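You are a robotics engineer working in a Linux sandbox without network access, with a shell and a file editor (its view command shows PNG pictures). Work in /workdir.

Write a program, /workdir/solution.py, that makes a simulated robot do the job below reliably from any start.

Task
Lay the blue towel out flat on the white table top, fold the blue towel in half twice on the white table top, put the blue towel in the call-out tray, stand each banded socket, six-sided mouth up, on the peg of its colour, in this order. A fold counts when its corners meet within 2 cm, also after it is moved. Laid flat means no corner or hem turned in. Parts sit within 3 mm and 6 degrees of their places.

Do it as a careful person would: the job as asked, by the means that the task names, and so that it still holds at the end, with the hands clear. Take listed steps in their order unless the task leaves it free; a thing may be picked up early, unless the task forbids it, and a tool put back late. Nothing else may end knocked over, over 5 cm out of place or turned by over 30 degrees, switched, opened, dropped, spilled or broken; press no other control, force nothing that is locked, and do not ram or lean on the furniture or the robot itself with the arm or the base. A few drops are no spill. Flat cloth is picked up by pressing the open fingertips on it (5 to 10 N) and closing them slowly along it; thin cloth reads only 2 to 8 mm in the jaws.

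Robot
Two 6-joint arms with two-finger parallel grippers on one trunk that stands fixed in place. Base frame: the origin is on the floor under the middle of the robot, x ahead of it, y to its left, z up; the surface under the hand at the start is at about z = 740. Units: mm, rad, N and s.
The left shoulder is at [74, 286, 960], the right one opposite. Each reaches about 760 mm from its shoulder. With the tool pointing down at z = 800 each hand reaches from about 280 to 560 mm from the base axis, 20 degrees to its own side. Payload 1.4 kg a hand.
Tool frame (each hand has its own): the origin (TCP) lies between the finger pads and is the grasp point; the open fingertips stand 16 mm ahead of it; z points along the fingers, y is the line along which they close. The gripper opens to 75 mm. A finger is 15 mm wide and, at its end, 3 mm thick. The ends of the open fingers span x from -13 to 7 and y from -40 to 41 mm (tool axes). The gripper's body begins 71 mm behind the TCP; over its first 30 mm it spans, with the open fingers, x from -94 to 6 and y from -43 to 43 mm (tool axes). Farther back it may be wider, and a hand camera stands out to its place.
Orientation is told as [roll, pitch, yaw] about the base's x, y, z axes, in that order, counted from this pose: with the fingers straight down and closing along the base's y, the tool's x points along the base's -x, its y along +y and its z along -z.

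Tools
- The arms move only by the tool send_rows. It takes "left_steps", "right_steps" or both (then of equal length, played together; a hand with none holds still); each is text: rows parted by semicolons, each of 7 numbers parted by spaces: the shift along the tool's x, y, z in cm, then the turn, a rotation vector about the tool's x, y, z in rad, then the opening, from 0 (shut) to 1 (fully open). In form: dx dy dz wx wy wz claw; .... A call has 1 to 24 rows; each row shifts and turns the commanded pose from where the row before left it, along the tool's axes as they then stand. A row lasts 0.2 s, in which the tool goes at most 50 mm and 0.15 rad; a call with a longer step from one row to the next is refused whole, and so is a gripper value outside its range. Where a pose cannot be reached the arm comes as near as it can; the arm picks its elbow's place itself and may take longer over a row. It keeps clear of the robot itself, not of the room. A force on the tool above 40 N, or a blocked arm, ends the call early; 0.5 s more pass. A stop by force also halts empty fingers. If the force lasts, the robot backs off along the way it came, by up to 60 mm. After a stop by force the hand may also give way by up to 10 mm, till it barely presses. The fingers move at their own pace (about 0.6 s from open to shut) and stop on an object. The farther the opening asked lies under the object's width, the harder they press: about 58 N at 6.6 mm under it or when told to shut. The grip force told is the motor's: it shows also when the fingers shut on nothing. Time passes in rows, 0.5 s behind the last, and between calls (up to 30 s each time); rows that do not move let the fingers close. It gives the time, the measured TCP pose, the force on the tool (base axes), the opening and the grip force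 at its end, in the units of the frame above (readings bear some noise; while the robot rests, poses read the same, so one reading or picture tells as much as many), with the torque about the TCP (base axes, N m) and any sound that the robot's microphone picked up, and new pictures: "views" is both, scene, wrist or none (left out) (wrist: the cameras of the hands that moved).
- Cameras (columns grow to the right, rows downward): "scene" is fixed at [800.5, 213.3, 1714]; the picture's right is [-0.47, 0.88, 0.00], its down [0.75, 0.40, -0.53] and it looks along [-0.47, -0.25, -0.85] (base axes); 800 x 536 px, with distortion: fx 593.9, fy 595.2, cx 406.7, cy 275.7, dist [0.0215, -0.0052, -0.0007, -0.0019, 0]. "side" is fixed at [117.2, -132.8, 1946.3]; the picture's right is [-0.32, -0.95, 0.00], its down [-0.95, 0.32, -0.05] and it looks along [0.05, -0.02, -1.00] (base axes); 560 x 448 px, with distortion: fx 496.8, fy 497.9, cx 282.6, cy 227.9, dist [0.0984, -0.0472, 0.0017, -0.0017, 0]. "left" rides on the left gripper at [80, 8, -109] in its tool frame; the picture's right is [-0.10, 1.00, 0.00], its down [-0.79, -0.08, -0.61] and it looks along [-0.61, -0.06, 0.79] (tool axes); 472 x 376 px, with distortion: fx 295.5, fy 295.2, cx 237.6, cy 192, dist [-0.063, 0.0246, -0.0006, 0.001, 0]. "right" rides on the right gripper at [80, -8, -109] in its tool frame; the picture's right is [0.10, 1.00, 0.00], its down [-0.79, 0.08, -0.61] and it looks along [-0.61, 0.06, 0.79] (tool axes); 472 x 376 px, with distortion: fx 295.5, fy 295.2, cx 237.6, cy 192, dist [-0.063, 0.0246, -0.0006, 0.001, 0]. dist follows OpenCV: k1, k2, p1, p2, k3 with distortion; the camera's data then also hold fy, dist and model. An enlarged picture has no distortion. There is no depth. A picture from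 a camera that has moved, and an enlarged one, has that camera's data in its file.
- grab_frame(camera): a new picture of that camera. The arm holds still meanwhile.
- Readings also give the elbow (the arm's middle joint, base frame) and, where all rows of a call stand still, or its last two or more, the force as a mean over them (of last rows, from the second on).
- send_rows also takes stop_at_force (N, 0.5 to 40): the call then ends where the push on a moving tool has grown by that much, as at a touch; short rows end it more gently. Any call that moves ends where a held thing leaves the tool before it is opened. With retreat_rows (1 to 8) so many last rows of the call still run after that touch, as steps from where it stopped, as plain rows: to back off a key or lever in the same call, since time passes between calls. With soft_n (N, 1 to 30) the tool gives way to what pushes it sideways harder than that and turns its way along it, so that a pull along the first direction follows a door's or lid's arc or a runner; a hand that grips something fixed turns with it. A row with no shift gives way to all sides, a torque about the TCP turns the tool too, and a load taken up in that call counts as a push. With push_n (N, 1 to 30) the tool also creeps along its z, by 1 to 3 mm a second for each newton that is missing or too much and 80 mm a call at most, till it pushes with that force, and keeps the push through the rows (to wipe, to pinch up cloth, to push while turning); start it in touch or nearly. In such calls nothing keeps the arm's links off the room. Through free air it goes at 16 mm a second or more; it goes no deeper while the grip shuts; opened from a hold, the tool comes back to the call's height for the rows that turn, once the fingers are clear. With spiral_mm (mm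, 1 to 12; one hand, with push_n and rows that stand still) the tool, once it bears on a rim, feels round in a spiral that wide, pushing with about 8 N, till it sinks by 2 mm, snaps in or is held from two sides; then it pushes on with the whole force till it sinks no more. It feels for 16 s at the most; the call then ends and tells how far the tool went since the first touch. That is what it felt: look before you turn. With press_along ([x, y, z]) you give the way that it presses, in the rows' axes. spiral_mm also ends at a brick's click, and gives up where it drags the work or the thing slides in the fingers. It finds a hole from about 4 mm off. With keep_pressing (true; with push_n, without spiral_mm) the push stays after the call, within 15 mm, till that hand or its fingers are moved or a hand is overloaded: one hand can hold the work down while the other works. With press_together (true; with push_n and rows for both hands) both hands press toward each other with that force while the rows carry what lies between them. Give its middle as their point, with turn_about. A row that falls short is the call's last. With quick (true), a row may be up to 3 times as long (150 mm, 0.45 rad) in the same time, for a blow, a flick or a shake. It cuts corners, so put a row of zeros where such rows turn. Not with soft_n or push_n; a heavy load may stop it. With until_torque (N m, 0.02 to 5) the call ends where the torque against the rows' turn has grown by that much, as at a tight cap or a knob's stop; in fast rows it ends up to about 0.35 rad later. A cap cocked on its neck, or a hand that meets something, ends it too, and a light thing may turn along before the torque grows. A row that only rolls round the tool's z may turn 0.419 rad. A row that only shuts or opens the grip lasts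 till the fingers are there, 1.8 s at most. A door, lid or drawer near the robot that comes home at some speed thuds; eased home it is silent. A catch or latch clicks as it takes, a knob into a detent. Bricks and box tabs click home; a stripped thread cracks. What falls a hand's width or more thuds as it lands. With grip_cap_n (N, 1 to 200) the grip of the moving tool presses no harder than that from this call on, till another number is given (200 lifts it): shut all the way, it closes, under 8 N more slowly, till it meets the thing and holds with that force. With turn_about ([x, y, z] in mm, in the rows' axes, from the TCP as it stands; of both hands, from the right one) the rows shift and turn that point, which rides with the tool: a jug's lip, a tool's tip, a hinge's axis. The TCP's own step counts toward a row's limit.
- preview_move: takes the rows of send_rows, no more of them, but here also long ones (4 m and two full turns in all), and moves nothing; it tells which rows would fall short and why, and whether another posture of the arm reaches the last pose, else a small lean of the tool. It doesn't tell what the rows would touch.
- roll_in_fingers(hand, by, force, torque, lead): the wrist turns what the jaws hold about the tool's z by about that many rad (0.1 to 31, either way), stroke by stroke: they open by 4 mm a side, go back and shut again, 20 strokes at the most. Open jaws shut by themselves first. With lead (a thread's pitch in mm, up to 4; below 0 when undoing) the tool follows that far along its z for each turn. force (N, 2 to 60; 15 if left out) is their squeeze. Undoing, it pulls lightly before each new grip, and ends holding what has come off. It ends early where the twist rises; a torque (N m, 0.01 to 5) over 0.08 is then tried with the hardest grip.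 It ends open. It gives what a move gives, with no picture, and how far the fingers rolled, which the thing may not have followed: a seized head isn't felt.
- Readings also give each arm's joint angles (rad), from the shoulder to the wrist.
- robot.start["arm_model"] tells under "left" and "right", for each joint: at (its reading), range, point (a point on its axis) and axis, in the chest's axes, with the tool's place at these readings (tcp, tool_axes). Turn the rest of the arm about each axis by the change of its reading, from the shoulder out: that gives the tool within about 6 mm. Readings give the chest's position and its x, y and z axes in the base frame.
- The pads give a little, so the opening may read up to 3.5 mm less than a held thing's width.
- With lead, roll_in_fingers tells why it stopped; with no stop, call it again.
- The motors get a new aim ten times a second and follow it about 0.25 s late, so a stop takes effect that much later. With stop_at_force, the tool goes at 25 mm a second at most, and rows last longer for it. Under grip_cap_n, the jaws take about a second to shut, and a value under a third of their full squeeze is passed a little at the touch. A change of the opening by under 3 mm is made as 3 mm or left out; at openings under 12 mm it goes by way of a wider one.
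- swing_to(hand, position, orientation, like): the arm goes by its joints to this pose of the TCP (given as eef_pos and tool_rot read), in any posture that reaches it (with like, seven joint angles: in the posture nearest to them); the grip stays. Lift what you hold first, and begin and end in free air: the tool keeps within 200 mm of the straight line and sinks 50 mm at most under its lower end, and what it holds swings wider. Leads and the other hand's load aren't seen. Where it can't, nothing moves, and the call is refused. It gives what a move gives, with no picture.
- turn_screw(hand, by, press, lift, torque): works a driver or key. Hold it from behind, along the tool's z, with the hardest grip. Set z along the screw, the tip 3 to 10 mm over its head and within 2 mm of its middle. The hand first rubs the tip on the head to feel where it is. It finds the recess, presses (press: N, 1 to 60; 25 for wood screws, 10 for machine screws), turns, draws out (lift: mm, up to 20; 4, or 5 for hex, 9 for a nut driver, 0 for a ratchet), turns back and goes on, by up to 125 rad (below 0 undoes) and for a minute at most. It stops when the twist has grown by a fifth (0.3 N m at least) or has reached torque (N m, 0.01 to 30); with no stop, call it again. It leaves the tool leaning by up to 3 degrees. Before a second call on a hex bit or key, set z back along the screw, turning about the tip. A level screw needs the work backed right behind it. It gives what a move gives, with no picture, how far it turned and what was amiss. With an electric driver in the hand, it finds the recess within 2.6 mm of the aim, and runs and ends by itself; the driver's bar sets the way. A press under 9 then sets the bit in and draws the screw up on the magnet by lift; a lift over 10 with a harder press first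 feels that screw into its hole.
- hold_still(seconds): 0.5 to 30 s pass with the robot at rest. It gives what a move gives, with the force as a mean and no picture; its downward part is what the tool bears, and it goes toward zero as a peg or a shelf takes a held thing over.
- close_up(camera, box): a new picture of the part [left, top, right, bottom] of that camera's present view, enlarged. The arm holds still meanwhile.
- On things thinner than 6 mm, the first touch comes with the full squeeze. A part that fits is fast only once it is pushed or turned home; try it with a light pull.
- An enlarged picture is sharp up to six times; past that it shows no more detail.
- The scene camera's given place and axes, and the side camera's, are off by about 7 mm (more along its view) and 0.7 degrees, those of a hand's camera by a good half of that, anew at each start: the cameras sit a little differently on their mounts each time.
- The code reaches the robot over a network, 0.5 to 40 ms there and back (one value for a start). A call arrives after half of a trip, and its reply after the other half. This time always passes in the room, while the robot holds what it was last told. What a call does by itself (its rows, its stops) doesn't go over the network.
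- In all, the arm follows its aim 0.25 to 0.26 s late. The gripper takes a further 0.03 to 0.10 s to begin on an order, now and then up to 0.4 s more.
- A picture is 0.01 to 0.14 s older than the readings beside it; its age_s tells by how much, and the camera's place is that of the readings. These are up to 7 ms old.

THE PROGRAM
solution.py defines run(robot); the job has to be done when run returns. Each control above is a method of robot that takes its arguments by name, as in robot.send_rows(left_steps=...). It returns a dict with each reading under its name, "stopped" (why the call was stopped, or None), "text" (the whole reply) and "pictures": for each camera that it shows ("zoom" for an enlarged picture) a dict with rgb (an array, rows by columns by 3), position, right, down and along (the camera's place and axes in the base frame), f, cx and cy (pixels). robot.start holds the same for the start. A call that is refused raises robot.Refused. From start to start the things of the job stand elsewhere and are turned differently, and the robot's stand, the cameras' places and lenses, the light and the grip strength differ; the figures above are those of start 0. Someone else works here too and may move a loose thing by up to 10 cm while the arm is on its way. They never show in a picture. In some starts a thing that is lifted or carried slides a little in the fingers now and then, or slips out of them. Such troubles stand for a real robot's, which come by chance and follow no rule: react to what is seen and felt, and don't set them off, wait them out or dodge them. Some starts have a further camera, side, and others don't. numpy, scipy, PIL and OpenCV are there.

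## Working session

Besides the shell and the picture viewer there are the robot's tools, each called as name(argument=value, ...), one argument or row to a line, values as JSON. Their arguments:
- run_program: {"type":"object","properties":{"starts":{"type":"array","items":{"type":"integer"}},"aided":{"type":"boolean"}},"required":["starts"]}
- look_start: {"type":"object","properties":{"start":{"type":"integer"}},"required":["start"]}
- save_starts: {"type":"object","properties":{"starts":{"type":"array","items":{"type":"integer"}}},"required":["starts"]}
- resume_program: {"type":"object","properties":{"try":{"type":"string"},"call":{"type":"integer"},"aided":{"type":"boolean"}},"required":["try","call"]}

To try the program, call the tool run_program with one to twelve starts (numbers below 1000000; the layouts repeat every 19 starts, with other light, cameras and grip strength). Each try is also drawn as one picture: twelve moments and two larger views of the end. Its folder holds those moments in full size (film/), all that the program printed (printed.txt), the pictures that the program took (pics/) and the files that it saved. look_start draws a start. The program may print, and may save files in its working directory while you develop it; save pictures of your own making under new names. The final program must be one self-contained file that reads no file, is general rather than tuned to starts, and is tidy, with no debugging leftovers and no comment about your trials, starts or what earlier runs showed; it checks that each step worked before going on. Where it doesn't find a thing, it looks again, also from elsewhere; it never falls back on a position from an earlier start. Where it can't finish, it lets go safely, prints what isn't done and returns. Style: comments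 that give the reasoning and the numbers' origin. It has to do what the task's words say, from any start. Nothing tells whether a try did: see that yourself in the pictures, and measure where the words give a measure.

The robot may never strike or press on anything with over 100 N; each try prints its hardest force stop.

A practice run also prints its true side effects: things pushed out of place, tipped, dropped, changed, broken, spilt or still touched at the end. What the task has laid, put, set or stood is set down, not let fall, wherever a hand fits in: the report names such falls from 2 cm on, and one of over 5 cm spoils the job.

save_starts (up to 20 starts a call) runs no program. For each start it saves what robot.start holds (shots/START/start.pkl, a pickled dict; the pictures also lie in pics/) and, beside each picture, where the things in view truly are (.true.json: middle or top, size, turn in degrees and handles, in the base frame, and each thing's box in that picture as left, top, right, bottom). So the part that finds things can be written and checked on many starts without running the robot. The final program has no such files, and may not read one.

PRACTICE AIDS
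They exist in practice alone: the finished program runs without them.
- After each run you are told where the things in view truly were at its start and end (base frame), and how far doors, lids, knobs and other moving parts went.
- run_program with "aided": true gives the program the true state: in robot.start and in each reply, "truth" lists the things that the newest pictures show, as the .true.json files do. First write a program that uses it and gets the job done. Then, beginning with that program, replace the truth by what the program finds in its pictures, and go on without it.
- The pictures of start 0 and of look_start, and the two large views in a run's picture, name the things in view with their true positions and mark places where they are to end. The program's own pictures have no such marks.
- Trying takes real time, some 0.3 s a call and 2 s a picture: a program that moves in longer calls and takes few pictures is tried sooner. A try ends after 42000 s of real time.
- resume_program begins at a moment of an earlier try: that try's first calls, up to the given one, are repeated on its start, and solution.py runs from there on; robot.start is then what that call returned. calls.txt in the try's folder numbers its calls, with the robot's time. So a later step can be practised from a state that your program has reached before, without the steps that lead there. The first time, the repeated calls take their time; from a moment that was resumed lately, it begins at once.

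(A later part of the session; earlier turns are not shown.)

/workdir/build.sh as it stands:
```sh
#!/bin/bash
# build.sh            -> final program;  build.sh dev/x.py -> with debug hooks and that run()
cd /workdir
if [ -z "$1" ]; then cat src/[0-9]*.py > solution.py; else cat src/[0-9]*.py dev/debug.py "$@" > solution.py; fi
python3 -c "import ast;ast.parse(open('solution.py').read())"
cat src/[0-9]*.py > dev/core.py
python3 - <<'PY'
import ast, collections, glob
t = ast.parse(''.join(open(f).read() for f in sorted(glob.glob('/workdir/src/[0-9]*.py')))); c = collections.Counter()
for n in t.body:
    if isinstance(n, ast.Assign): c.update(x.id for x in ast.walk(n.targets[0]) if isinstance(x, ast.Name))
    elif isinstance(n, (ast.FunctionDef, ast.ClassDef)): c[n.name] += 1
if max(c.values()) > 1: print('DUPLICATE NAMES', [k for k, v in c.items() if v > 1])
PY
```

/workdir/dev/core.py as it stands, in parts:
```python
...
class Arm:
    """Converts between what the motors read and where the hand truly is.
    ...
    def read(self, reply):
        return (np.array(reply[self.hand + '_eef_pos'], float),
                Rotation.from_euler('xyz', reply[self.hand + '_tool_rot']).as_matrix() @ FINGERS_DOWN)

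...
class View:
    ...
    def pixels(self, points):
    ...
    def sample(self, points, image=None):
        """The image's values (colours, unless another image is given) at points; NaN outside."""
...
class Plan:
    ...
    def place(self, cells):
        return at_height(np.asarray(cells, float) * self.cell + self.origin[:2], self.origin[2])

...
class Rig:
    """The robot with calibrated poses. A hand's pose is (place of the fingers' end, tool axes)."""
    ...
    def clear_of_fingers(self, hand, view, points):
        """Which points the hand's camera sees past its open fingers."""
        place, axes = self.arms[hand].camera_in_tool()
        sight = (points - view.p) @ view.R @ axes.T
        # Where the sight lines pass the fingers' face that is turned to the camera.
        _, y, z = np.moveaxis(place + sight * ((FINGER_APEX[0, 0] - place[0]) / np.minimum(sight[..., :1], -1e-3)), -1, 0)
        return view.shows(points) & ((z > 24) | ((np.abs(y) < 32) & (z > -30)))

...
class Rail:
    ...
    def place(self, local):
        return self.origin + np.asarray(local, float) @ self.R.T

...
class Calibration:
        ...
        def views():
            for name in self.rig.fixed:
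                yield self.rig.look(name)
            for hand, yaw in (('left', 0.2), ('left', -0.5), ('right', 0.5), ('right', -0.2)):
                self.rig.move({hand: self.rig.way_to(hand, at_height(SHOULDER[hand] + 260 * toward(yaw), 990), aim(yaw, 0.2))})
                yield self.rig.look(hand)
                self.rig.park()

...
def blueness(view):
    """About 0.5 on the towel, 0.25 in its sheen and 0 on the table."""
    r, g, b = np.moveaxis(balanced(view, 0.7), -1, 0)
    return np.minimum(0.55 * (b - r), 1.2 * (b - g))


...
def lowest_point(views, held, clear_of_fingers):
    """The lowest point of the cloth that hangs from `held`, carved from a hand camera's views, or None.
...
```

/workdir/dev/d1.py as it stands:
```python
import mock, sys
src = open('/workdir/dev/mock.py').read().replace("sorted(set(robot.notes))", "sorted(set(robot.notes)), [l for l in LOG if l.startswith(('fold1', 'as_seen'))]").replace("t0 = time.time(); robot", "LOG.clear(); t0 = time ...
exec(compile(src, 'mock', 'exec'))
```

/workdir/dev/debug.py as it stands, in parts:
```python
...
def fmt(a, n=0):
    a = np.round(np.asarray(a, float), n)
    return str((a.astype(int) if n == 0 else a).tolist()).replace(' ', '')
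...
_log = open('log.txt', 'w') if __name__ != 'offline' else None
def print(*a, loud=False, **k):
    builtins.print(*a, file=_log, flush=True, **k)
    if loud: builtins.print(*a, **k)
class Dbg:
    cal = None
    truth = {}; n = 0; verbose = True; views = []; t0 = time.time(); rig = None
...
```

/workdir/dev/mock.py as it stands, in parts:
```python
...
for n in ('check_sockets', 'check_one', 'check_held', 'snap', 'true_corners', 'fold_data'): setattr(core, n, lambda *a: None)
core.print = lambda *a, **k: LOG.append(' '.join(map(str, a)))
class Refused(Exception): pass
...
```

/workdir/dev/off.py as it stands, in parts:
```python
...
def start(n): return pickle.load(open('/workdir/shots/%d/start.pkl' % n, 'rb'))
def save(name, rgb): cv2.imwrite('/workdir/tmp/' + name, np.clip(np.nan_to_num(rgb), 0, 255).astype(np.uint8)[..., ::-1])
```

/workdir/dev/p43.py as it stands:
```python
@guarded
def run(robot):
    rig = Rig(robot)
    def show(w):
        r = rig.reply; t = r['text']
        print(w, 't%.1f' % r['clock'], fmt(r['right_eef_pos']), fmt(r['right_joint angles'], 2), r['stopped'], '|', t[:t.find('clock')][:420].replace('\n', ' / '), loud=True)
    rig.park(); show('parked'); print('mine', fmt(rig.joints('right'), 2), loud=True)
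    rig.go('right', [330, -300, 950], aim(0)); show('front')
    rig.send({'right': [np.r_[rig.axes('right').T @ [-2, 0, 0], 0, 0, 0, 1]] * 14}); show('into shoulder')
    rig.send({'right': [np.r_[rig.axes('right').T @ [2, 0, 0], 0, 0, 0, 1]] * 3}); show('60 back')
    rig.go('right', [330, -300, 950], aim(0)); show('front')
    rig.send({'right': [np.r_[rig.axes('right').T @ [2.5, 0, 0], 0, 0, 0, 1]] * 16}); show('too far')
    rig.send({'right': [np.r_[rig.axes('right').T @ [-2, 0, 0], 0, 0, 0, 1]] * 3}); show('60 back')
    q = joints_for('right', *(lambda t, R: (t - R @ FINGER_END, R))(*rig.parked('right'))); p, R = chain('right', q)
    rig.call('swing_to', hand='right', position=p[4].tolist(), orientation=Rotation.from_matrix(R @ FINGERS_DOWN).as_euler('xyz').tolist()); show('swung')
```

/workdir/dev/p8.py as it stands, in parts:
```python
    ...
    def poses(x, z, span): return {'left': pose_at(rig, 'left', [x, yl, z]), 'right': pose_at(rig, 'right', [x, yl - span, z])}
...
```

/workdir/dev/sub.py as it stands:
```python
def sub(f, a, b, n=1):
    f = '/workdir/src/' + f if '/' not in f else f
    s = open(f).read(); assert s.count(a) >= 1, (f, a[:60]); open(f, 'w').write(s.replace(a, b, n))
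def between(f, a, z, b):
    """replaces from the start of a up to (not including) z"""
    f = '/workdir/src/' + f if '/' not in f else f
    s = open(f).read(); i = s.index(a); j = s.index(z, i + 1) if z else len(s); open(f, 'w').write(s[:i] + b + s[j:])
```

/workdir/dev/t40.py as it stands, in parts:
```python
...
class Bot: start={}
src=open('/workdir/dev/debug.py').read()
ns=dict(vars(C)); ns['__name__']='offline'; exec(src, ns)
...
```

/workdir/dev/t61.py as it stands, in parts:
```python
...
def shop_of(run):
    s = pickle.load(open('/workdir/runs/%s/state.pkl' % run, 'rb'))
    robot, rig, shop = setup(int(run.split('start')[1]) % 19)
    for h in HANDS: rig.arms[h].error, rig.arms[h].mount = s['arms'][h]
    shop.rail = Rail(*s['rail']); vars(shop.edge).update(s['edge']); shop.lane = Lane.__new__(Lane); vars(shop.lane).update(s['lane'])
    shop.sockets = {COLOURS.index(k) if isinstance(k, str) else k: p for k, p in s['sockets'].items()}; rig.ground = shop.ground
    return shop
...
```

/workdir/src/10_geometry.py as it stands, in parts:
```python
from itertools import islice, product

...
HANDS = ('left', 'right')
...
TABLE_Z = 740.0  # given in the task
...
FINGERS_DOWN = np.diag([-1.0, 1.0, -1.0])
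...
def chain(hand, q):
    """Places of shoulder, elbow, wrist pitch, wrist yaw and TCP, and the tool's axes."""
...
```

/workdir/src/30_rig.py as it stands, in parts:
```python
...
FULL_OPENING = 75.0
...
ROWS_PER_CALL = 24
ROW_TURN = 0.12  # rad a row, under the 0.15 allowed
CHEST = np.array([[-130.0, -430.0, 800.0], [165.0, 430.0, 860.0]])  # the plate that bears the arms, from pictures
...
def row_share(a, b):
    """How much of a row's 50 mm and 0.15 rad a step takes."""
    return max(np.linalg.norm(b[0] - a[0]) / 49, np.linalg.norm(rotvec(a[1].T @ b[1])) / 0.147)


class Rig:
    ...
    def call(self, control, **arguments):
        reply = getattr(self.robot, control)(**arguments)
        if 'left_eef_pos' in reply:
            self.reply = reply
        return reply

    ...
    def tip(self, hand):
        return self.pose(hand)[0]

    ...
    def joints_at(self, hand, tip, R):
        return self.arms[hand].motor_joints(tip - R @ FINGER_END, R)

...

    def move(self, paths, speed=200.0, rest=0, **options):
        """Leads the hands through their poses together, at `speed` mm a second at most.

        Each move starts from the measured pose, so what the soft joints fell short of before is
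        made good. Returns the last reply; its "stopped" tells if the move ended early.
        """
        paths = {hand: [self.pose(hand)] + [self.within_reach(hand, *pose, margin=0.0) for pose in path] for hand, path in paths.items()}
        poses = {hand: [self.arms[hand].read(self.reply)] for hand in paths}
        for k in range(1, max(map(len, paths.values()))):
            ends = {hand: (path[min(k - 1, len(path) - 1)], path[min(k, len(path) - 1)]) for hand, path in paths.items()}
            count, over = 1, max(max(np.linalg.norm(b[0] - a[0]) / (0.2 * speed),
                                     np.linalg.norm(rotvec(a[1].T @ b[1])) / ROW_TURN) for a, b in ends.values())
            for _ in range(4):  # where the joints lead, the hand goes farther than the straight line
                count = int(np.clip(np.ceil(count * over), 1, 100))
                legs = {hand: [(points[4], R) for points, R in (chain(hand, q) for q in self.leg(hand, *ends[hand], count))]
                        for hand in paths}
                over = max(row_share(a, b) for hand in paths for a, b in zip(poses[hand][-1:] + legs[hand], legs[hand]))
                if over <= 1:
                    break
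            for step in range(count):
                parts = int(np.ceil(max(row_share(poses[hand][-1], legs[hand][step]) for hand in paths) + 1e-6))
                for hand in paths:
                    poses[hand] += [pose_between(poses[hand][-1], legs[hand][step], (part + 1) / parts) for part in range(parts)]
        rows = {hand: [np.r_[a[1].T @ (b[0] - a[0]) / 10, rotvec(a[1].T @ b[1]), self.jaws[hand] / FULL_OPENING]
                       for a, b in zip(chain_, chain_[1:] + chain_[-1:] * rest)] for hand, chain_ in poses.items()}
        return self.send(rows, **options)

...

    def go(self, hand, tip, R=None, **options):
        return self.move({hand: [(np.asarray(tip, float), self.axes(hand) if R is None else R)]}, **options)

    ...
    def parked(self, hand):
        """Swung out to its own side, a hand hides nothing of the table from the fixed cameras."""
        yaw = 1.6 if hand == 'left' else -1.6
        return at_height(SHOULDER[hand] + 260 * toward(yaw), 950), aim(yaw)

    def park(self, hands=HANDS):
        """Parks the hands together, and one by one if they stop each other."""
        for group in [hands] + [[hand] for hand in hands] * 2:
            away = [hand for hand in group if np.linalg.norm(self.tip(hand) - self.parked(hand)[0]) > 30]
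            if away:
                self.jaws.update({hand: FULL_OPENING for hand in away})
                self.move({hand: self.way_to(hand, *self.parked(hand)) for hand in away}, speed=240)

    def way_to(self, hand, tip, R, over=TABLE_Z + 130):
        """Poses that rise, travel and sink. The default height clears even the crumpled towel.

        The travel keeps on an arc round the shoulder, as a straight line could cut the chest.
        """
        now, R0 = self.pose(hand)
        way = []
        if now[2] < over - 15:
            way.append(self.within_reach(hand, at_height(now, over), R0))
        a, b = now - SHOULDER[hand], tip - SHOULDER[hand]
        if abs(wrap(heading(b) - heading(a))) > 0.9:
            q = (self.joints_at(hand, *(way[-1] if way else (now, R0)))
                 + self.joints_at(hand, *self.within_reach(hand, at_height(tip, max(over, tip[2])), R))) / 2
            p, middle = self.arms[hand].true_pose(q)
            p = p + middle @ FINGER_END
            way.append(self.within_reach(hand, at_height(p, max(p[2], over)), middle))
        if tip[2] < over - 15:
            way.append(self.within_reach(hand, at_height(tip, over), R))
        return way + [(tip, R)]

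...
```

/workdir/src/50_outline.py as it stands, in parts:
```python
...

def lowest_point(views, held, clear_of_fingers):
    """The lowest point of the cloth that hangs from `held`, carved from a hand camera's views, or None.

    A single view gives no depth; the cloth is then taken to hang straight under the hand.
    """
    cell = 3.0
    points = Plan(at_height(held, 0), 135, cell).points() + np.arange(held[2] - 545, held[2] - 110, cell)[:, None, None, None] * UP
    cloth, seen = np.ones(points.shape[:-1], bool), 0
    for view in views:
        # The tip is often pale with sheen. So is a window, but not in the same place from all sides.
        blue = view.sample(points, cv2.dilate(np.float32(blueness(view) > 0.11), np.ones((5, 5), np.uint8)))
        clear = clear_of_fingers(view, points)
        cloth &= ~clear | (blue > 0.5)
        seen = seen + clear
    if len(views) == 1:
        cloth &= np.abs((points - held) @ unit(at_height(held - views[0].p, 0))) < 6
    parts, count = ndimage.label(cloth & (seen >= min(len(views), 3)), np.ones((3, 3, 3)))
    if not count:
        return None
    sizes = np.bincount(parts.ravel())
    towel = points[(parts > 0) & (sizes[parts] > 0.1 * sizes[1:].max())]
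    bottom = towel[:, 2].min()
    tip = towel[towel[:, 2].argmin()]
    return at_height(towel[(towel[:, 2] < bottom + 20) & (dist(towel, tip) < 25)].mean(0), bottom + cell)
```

View /workdir/tmp/a.png

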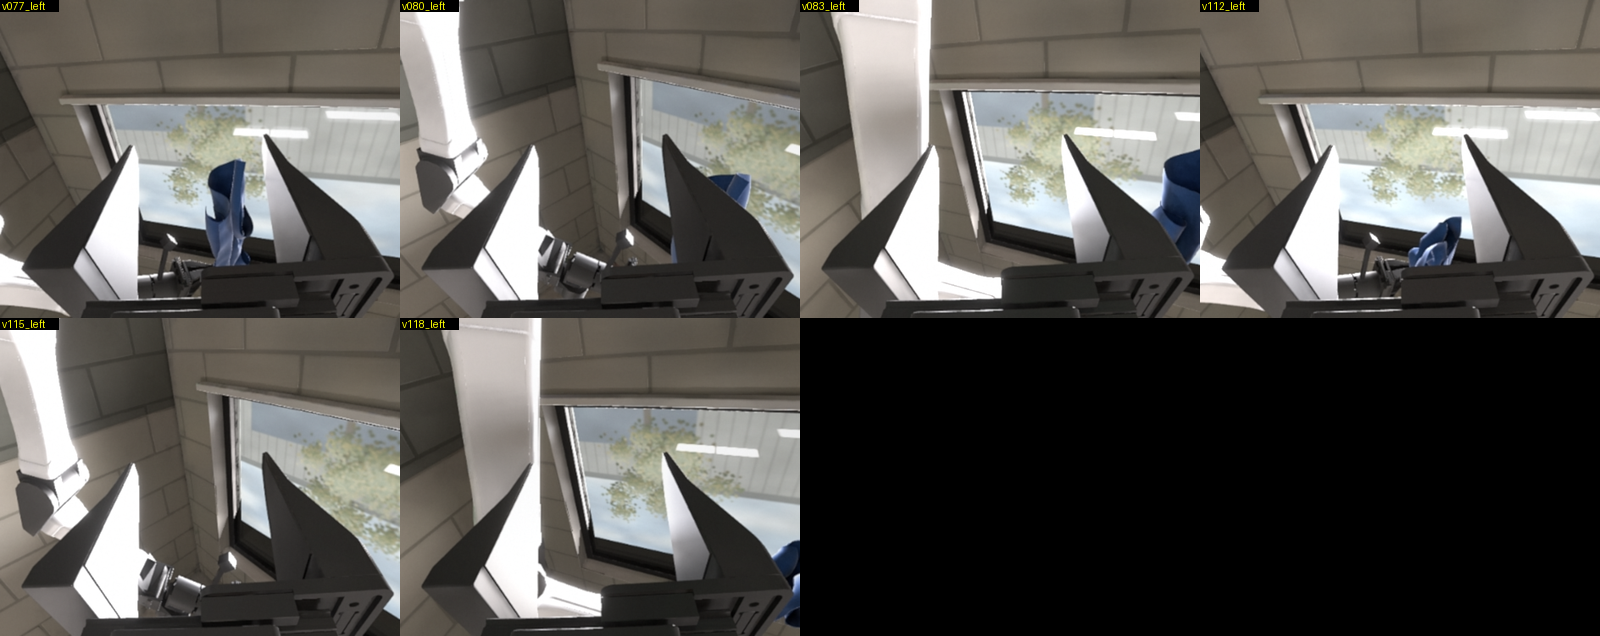

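```bash
cd /workdir/dev && cat off.py | head -40 && cat > t63.py <<'EOF'
"""lowest_point on saved hangs"""
from off import *
import core
def groups(run):
    V = views(run); G = []; last = -99
    for n, v in sorted(V.items()):
        if v.d['name'] == 'left' and v.d['poses']['right'][0][2] > 1200 and v.d['corners'] is not None:
            if n - last > 4: G.append([])
            G[-1].append(v); last = n
    return G
if __name__ == '__main__':
    rows = []
    for d in sorted(glob.glob('/workdir/runs/078_start*') + glob.glob('/workdir/runs/065_start*')):
        run = d.split('/')[-1]; s = pickle.load(open(d + '/state.pkl', 'rb')); rig = Rig.__new__(Rig); a = Arm.__new__(Arm); a.error, a.mount = s['arms']['left']; rig.arms = {'left': a}
        clear = lambda view, points: rig.clear_of_fingers('left', view, points); out = []
        for g in groups(run)[:4]:
            held = g[0].d['poses']['right'][0]; c = g[0].d['corners']; t = c[c[:, 2].argmin()]
            p = lowest_point(g[:1], held, clear); e = np.linalg.norm(p - t) if p is not None else -1
            out.append('%d:%.0f' % (g[0].d['n'], e)); rows.append(e)
        print(run, ' '.join(out))
    print(np.percentile(rows, [25, 50, 75, 90]), (np.array(rows) > 90).sum(), len(rows))
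EOF
python3 t63.py
```

```text
import sys, pickle, glob, json
sys.path.insert(0, '/workdir/dev')
from core import *
np.set_printoptions(suppress=True, linewidth=200, precision=1)
def fmt(a, n=0):
    a = np.round(np.asarray(a, float), n)
    return str((a.astype(int) if n == 0 else a).tolist()).replace(' ', '')
def views(run):
    out = {}
    for d in pickle.load(open('/workdir/runs/%s/views.pkl' % run, 'rb')):
        pic = dict(d['pic']); im = cv2.imread('/workdir/runs/%s/v%03d_%s.png' % (run, d['n'], d['name']))
        if im is None: continue
        pic['rgb'] = im[..., ::-1].copy()
        v = View(pic, d['p'], d['R']); v.d = d; v.name = d['name']; v.n = d['n']; out[d['n']] = v
    return out
def start(n): return pickle.load(open('/workdir/shots/%d/start.pkl' % n, 'rb'))
def save(name, rgb): cv2.imwrite('/workdir/tmp/' + name, np.clip(np.nan_to_num(rgb), 0, 255).astype(np.uint8)[..., ::-1])
065_start0 99:46 282:-1
065_start1 102:17
065_start10 77:207 102:11 117:10
065_start11 76:33 268:26 287:49 302:45
065_start12 68:4 131:154 210:25 252:59
065_start16 84:20 222:24 280:44 295:9
065_start17 85:19 144:46 207:158 232:17
065_start2 84:29 103:18 118:16 155:34
065_start3 76:201 128:10 191:281 216:44
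065_start4 83:85 137:18 201:33 320:144
065_start5 77:180 226:19
065_start7 76:72 254:81 302:5 317:5
078_start0 99:47 348:42 660:18 717:14
078_start1 102:77 117:60 207:102 222:75
078_start10 76:16 118:36 284:230 299:20
078_start11 67:19
078_start12 77:183 141:17 189:27 379:26
078_start16 84:53 127:46 164:201 189:17
078_start17 101:62 181:15 228:18 277:52
078_start2 202:25 238:14
078_start3 76:143 144:165 159:63 209:9
078_start4 84:15 184:12 296:62 347:79
078_start5 77:210 112:304 147:389
078_start7 77:66 124:31
[ 18.   34.9  75.8 184.9] 16 80
```

```bash
cd /workdir/dev && cat > t64.py <<'EOF'
from t63 import *
out = []
for a in sys.argv[1:]:
    run, n = a.split(':'); v = views(run)[int(n)]; s = pickle.load(open('/workdir/runs/%s/state.pkl' % run, 'rb')); rig = Rig.__new__(Rig); arm = Arm.__new__(Arm); arm.error, arm.mount = s['arms']['left']; rig.arms = {'left': arm}
    p = lowest_point([v], v.d['poses']['right'][0], lambda view, points: rig.clear_of_fingers('left', view, points))
    im = v.rgb.copy(); m = np.uint8(core.hanging_cloth(v) if hasattr(core, 'hanging_cloth') else blueness(v) > 0.11); cv2.drawContours(im, cv2.findContours(m, cv2.RETR_LIST, 1)[0], -1, (255, 0, 0), 1)
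    if p is not None: cv2.circle(im, tuple(np.int32(v.pixels(p)).tolist()), 5, (0, 255, 0), 2)
    im = im[60:360, 110:430].copy(); cv2.putText(im, a, (5, 15), 0, .5, (255, 255, 0), 1); out.append(im)
while len(out) % 5: out.append(out[0] * 0)
save('a.png', np.vstack([np.hstack(out[k:k + 5]) for k in range(0, len(out), 5)]))
EOF
python3 t64.py 065_start10:77 065_start12:131 065_start17:207 065_start3:76 065_start3:191 065_start4:320 065_start5:77 078_start1:207 078_start10:284 078_start12:77 078_start16:164 078_start3:76 078_start3:144 078_start5:77 078_start5:112
```

```text
(no output)
```

View /workdir/tmp/a.png

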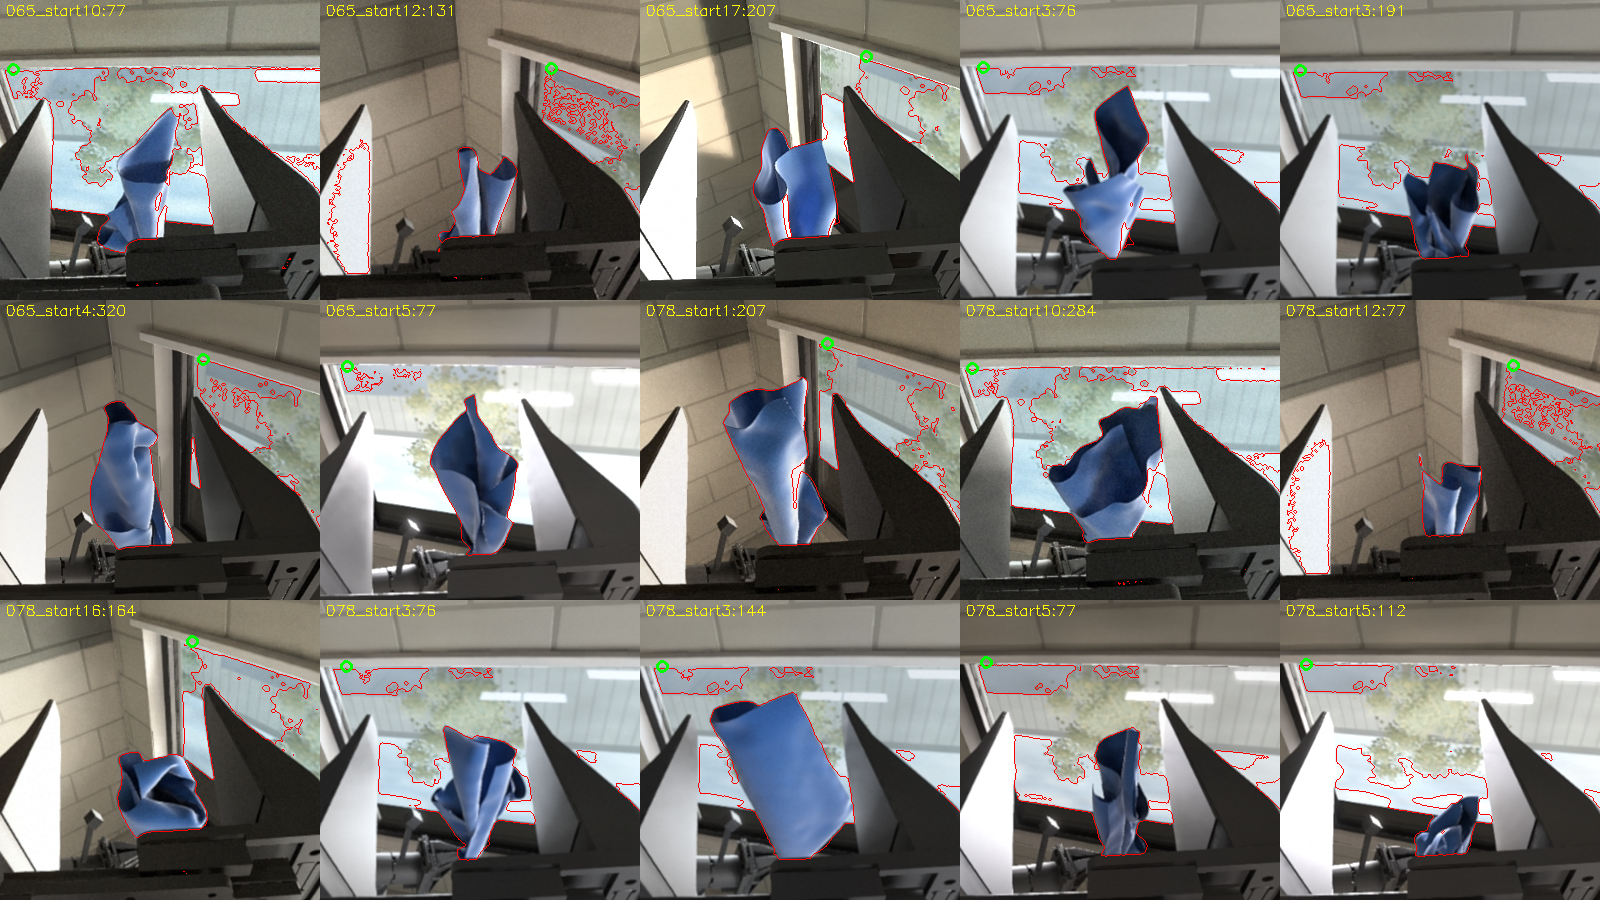

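```bash
cd /workdir/dev && python3 - <<'EOF'
from sub import *
import re, glob
for f in sorted(glob.glob('/workdir/src/[0-9]*.py')):
    s = open(f).read()
    s = re.sub(r"(?m)^(\s*)print\((?!'Not done)", r"\1log(", s)
    open(f, 'w').write(s)
sub('50_outline.py', '''        # The tip is often pale with sheen. So is a window, but not in the same place from all sides.
        blue = view.sample(points, cv2.dilate(np.float32(blueness(view) > 0.11), np.ones((5, 5), np.uint8)))
''', '''        blue = view.sample(points, ndimage.maximum_filter(np.float32(hanging_cloth(view)), 5))
''')
sub('50_outline.py', '''def lowest_point(''', '''def hanging_cloth(view):
    """The towel's tip is often as pale with sheen as the sky in a window, so pale pixels count only next to deep blue."""
    blue = blueness(view)
    return ndimage.binary_dilation(ndimage.binary_opening(blue > STRONG, iterations=1), iterations=NEAR, mask=blue > 0.11)


def lowest_point(''')
EOF
cat sub.py; sed -i 's/^def print(\*a, loud=False, \*\*k):/def print(*a, loud=False, **k):/' debug.py && python3 - <<'EOF'
s = open('/workdir/dev/debug.py').read()
s = s.replace("class Dbg:", "log = print\nclass Dbg:")
open('/workdir/dev/debug.py', 'w').write(s)
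s = open('/workdir/dev/off.py').read()
s = s.replace("def views(run):", "import core\ncore.fmt = fmt; core.Q = {}; core.log = lambda *a, **k: None\ndef views(run):")
open('/workdir/dev/off.py', 'w').write(s)
s = open('/workdir/dev/mock.py').read()
s = s.replace("core.print = ", "core.log = ")
open('/workdir/dev/mock.py', 'w').write(s)
EOF
cd .. && ./build.sh dev/p43.py && cd dev && cat > t65.py <<'EOF'
from t63 import *
cases = []
for d in sorted(glob.glob('/workdir/runs/078_start*') + glob.glob('/workdir/runs/065_start*')):
    run = d.split('/')[-1]; s = pickle.load(open(d + '/state.pkl', 'rb')); rig = Rig.__new__(Rig); a = Arm.__new__(Arm); a.error, a.mount = s['arms']['left']; rig.arms = {'left': a}
    cases += [(run, rig, g) for g in groups(run)[:3]]
for core.STRONG, core.NEAR in ((0.11, 1), (0.2, 8), (0.25, 8), (0.3, 12)):
    E = []
    for run, rig, g in cases:
        held = g[0].d['poses']['right'][0]; e = []
        for k in (1, 4):
            c = g[min(k, len(g)) - 1].d['corners']; t = c[c[:, 2].argmin()]
            p = lowest_point(g[:k], held, lambda view, points: rig.clear_of_fingers('left', view, points)) if len(g) >= k else t * np.nan
            e.append(np.linalg.norm(p - t) if p is not None else 999)
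        E.append(e)
    E = np.array(E); print(core.STRONG, core.NEAR, 'one', np.percentile(E[:, 0], [50, 75, 90]), (E[:, 0] > 90).sum(), 'four', np.nanpercentile(E[:, 1], [50, 75, 90]), (E[:, 1] > 25).sum(), len(E), flush=True)
    print('   ', [(r, g[0].n, fmt(e)) for (r, _, g), e in zip(cases, np.nan_to_num(E)) if e[0] > 90 or e[1] > 25] if core.STRONG > .2 else '')
EOF
timeout 560 python3 t65.py
```

```text
def sub(f, a, b, n=1):
    f = '/workdir/src/' + f if '/' not in f else f
    s = open(f).read(); assert s.count(a) >= 1, (f, a[:60]); open(f, 'w').write(s.replace(a, b, n))
def between(f, a, z, b):
    """replaces from the start of a up to (not including) z"""
    f = '/workdir/src/' + f if '/' not in f else f
    s = open(f).read(); i = s.index(a); j = s.index(z, i + 1) if z else len(s); open(f, 'w').write(s[:i] + b + s[j:])
0.11 1 one [ 43.3  88.  205.1] 16 four [ 21.9 113.1 179.4] 28 64
    
0.2 8 one [28.3 61.4 70.8] 4 four [ 27.6 114.  162.5] 31 64
    
0.25 8 one [28.3 61.4 70.8] 4 four [ 30.1 114.  157.5] 33 64
    [('065_start0', 282, '[999,0]'), ('065_start10', 77, '[4,156]'), ('065_start11', 76, '[33,110]'), ('065_start11', 268, '[26,226]'), ('065_start11', 287, '[49,63]'), ('065_start12', 131, '[67,162]'), ('065_start16', 222, '[24,35]'), ('065_start17', 85, '[19,34]'), ('065_start17', 207, '[18,151]'), ('065_start2', 84, '[29,113]'), ('065_start2', 103, '[18,38]'), ('065_start2', 118, '[16,64]'), ('065_start3', 76, '[63,165]'), ('065_start3', 128, '[10,32]'), ('065_start3', 191, '[51,999]'), ('065_start4', 83, '[63,157]'), ('065_start4', 137, '[18,45]'), ('065_start5', 77, '[58,135]'), ('065_start7', 76, '[72,999]'), ('065_start7', 254, '[81,151]'), ('078_start0', 99, '[48,62]'), ('078_start0', 348, '[42,90]'), ('078_start0', 660, '[18,68]'), ('078_start1',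 102, '[61,32]'), ('078_start1', 117, '[60,27]'), ('078_start10', 284, '[20,151]'), ('078_start12', 77, '[999,999]'), ('078_start16', 84, '[53,28]'), ('078_start16', 164, '[28,132]'), ('078_start17', 101, '[62,92]'), ('078_start2', 202, '[25,26]'), ('078_start3', 76, '[67,120]'), ('078_start3', 144, '[69,94]'), ('078_start5', 112, '[999,0]'), ('078_start5', 147, '[999,0]'), ('078_start7', 77, '[66,118]')]
0.3 12 one [28.3 62.2 76.5] 5 four [ 30.8 114.  162.5] 36 64
    [('065_start0', 282, '[999,0]'), ('065_start10', 77, '[4,165]'), ('065_start11', 76, '[33,110]'), ('065_start11', 268, '[26,226]'), ('065_start11', 287, '[49,63]'), ('065_start12', 131, '[67,162]'), ('065_start16', 222, '[24,32]'), ('065_start17', 85, '[19,29]'), ('065_start17', 207, '[18,151]'), ('065_start2', 84, '[29,113]'), ('065_start2', 103, '[18,38]'), ('065_start2', 118, '[16,64]'), ('065_start3', 76, '[63,165]'), ('065_start3', 128, '[10,33]'), ('065_start3', 191, '[110,999]'), ('065_start4', 83, '[63,157]'), ('065_start4', 137, '[18,45]'), ('065_start5', 77, '[58,135]'), ('065_start5', 226, '[22,27]'), ('065_start7', 76, '[72,999]'), ('065_start7', 254, '[81,151]'), ('078_start0', 99, '[50,64]'), ('078_start0', 348, '[42,90]'), ('078_start0', 660, '[18,103]'), ('078_start1', 102, '[61,35]'), ('078_start1', 117, '[60,29]'), ('078_start10', 284, '[20,151]'), ('078_start11', 67, '[19,48]'), ('078_start12', 77, '[999,999]'), ('078_start16', 84, '[53,28]'), ('078_start16', 164, '[28,132]'), ('078_start17', 101, '[62,92]'), ('078_start2', 202, '[25,29]'), ('078_start3', 76, '[67,120]'), ('078_start3', 144, '[69,94]'), ('078_start4', 184, '[12,29]'), ('078_start5', 112, '[999,0]'), ('078_start5', 147, '[999,0]'), ('078_start7', 77, '[66,118]')]
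```

```bash
cd /workdir/dev && sed -i "s/if n - last > 4: G.append(\[\])/if n - last > 4 or abs(v.d['poses']['right'][0][2] - G[-1][-1].d['poses']['right'][0][2]) > 5: G.append([])/" t63.py && sed -i 's/((0.11, 1), (0.2, 8), (0.25, 8), (0.3, 12))/((0.11, 1), (0.2, 8), (0.22, 14))/; s/groups(run)\[:3\]/groups(run)[:4]/' t65.py && timeout 560 python3 t65.py
```

```text
0.11 1 one [ 42.1  73.5 196.4] 16 four [12.8 25.4 57.8] 15 83
    
0.2 8 one [31.2 61.3 71.3] 4 four [13.6 28.9 48.5] 19 83
    
0.22 14 one [31.2 61.3 71.3] 4 four [13.3 33.  48.7] 17 83
    [('065_start0', 282, '[999,0]'), ('065_start11', 272, '[24,58]'), ('065_start16', 222, '[24,35]'), ('065_start17', 85, '[19,31]'), ('065_start17', 217, '[15,130]'), ('065_start2', 88, '[17,40]'), ('065_start2', 103, '[18,38]'), ('065_start2', 118, '[16,64]'), ('065_start4', 137, '[18,45]'), ('078_start0', 660, '[18,47]'), ('078_start1', 102, '[61,35]'), ('078_start10', 284, '[20,151]'), ('078_start12', 77, '[999,0]'), ('078_start12', 87, '[23,40]'), ('078_start16', 84, '[53,28]'), ('078_start16', 174, '[14,103]'), ('078_start3', 86, '[60,43]'), ('078_start3', 144, '[69,94]'), ('078_start4', 347, '[79,40]'), ('078_start5', 112, '[999,0]'), ('078_start5', 147, '[999,0]')]
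```

```bash
cd /workdir/dev && python3 - <<'EOF'
from sub import *
sub('50_outline.py', 'blue > STRONG, iterations=1), iterations=NEAR,', 'blue > 0.22), iterations=14,')

# --- rig: stalls and recovery
between('30_rig.py', '    def move(self, paths', '        paths = {hand: [self.pose', '''    def move(self, paths, speed=200.0, rest=0):
        """Leads the hands through their poses together, at `speed` mm a second at most.

        Each move starts from the measured pose, so what the soft joints fell short of before is
        made good. Returns why the move ended early, or None.
        """
''')
between('30_rig.py', '''        return self.send(rows, **options)''', '''    def go(self''', '''        for first in range(0, max(map(len, rows.values())), ROWS_PER_CALL):
            stopped = self.send({hand: part[first:first + ROWS_PER_CALL] for hand, part in rows.items()})
            # A row that falls short ends its call unannounced, and later rows would start from the wrong place.
            off = max(row_share(self.arms[hand].read(self.reply), chain_[:first + ROWS_PER_CALL + 1][-1]) for hand, chain_ in poses.items())
            if stopped or off > 0.7:
                log('FELL SHORT' if not stopped else 'stopped', '%.1f' % off)
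                return stopped or FELL_SHORT
        return None

    def send(self, rows, **options):
        self.at_rest = False
        steps = {hand + '_steps': ';'.join(' '.join('%.5f' % v for v in (*row[:6], np.clip(row[6], 0, 1))) for row in part)
                 for hand, part in rows.items()}
        return self.call('send_rows', **steps, **options)['stopped']

''')
sub('30_rig.py', "ROW_TURN = 0.12", "FELL_SHORT, LOST = 'fell short', 'left the tool'  # how moves end early; the second is the robot's own wording\nROW_TURN = 0.12")
between('30_rig.py', '    def park(self', '    def way_to', '''    def park(self, hands=HANDS):
        """Parks the hands together, one by one if they stop each other, and by their joints if an arm has got stuck."""
        def away(group):
            return [hand for hand in group if np.linalg.norm(self.tip(hand) - self.parked(hand)[0]) > 30]

        for group in [hands] + [[hand] for hand in hands] * 2:
            if away(group):
                self.jaws.update({hand: FULL_OPENING for hand in away(group)})
                self.move({hand: self.way_to(hand, *self.parked(hand)) for hand in away(group)}, speed=240)
        for hand in away(hands):
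            if self.tip(hand)[2] > TABLE_Z + 100:  # the swing may sink by 50 mm (task)
                points, R = chain(hand, self.joints_at(hand, *self.parked(hand)))
                with suppress(self.robot.Refused):
                    self.call('swing_to', hand=hand, position=points[4].tolist(), like=list(self.robot.start[hand + '_joint angles']),
                              orientation=Rotation.from_matrix(R @ FINGERS_DOWN).as_euler('xyz').tolist())
                log('SWUNG', hand, fmt(self.tip(hand)))

''')
sub('10_geometry.py', 'from itertools import islice, product', 'from contextlib import suppress\nfrom itertools import islice, product')
EOF
cd .. && grep -n "\['stopped'\]" src/*.py | cut -c1-220; grep -n "islice\|back_off" src/*.py | cut -c1-140
```

```text
src/30_rig.py:156:        return self.call('send_rows', **steps, **options)['stopped']
src/60_towel.py:131:            if 'left the tool' not in (rig.send(rows, **self.pressing(hands, force))['stopped'] or ''):
src/60_towel.py:139:            if rig.move(goals, speed=speed)['stopped'] or not all(rig.reached(hand, goals[hand][0][0]) for hand in hands):
src/60_towel.py:156:            stopped = self.rig.move(paths, **options)['stopped']
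src/74_handle.py:76:        if not (rig.move({hand: above}, speed=100, rest=1)['stopped'] or rig.go(hand, tip, R, speed=SLOW)['stopped']) \
src/74_handle.py:100:            stopped = rig.move({hand: rig.way_to(hand, tip, R, tip[2])}, speed=120, rest=1)['stopped']
src/10_geometry.py:2:from itertools import islice, product
src/60_towel.py:172:    def back_off(self, hand):
src/60_towel.py:192:            self.back_off('left')
```

```bash
cd /workdir/dev && python3 - <<'EOF'
import glob, re, numpy as np
res = {'D': [], 'L': [], 'S': [], '=': []}
for d in sorted(glob.glob('/workdir/runs/078_start*') + glob.glob('/workdir/runs/065_start*')):
    L = open(d + '/log.txt').read().split('\n'); tip = {}; kind = None
    for i, l in enumerate(L):
        if re.match(r'  #(\d+) ', l):
            for h, p in re.findall(r'([lr]) (\[[-\d,]+\]) F', l): tip[h] = np.array(eval(p))
        if l.startswith('span') and 'towel' in L[i + 1] and 'None' not in l:
            c = np.array(eval(L[i + 1].split()[1])); k = [np.linalg.norm(c - tip[h], axis=1).argmin() for h in 'lr']
            kind = '=' if k[0] == k[1] else 'D' if (k[0] - k[1]) % 2 == 0 else 'L' if sum(k) == 3 else 'S'; span = l.split()[1][:3]
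        if l.startswith('hem ends') and kind:
            res[kind].append((float(L[i - 1].split()[2]), span)); kind = None
for k, v in res.items(): print(k, ' '.join('%.2f/%s' % x for x in sorted(v)))
EOF
```

```text
D 0.23/384 0.25/288 0.25/350 0.27/294 0.29/252 0.30/338 0.30/385 0.30/396 0.31/388 0.32/347 0.32/421 0.33/373 0.33/394 0.33/463 0.36/427 0.36/436 0.37/421 0.37/451 0.38/421 0.39/391 0.39/397 0.39/434 0.40/413 0.40/423 0.42/413 0.42/420 0.42/420 0.42/427 0.42/457 0.43/407 0.43/408 0.43/410 0.43/416 0.44/383 0.44/384 0.45/360 0.45/403 0.45/417 0.45/417 0.45/420 0.45/421 0.45/422 0.45/500 0.46/381 0.46/418 0.46/427 0.46/428 0.46/453 0.47/440 0.48/394 0.48/433 0.48/443 0.48/444 0.48/453 0.49/357 0.49/404 0.49/432 0.49/440 0.49/442 0.49/506 0.50/424 0.50/430 0.50/468 0.51/305 0.51/384 0.51/414 0.51/422 0.51/439 0.51/453 0.52/365 0.52/415 0.52/417 0.52/444 0.53/456 0.54/447 0.55/457 0.57/460 0.58/351 0.59/415 0.63/459 0.71/420
L 0.22/369 0.33/306 0.37/417 0.44/348 0.45/302 0.46/407 0.48/318 0.49/408 0.49/413 0.63/381 0.67/408 0.69/404 0.87/378
S 
= 
```

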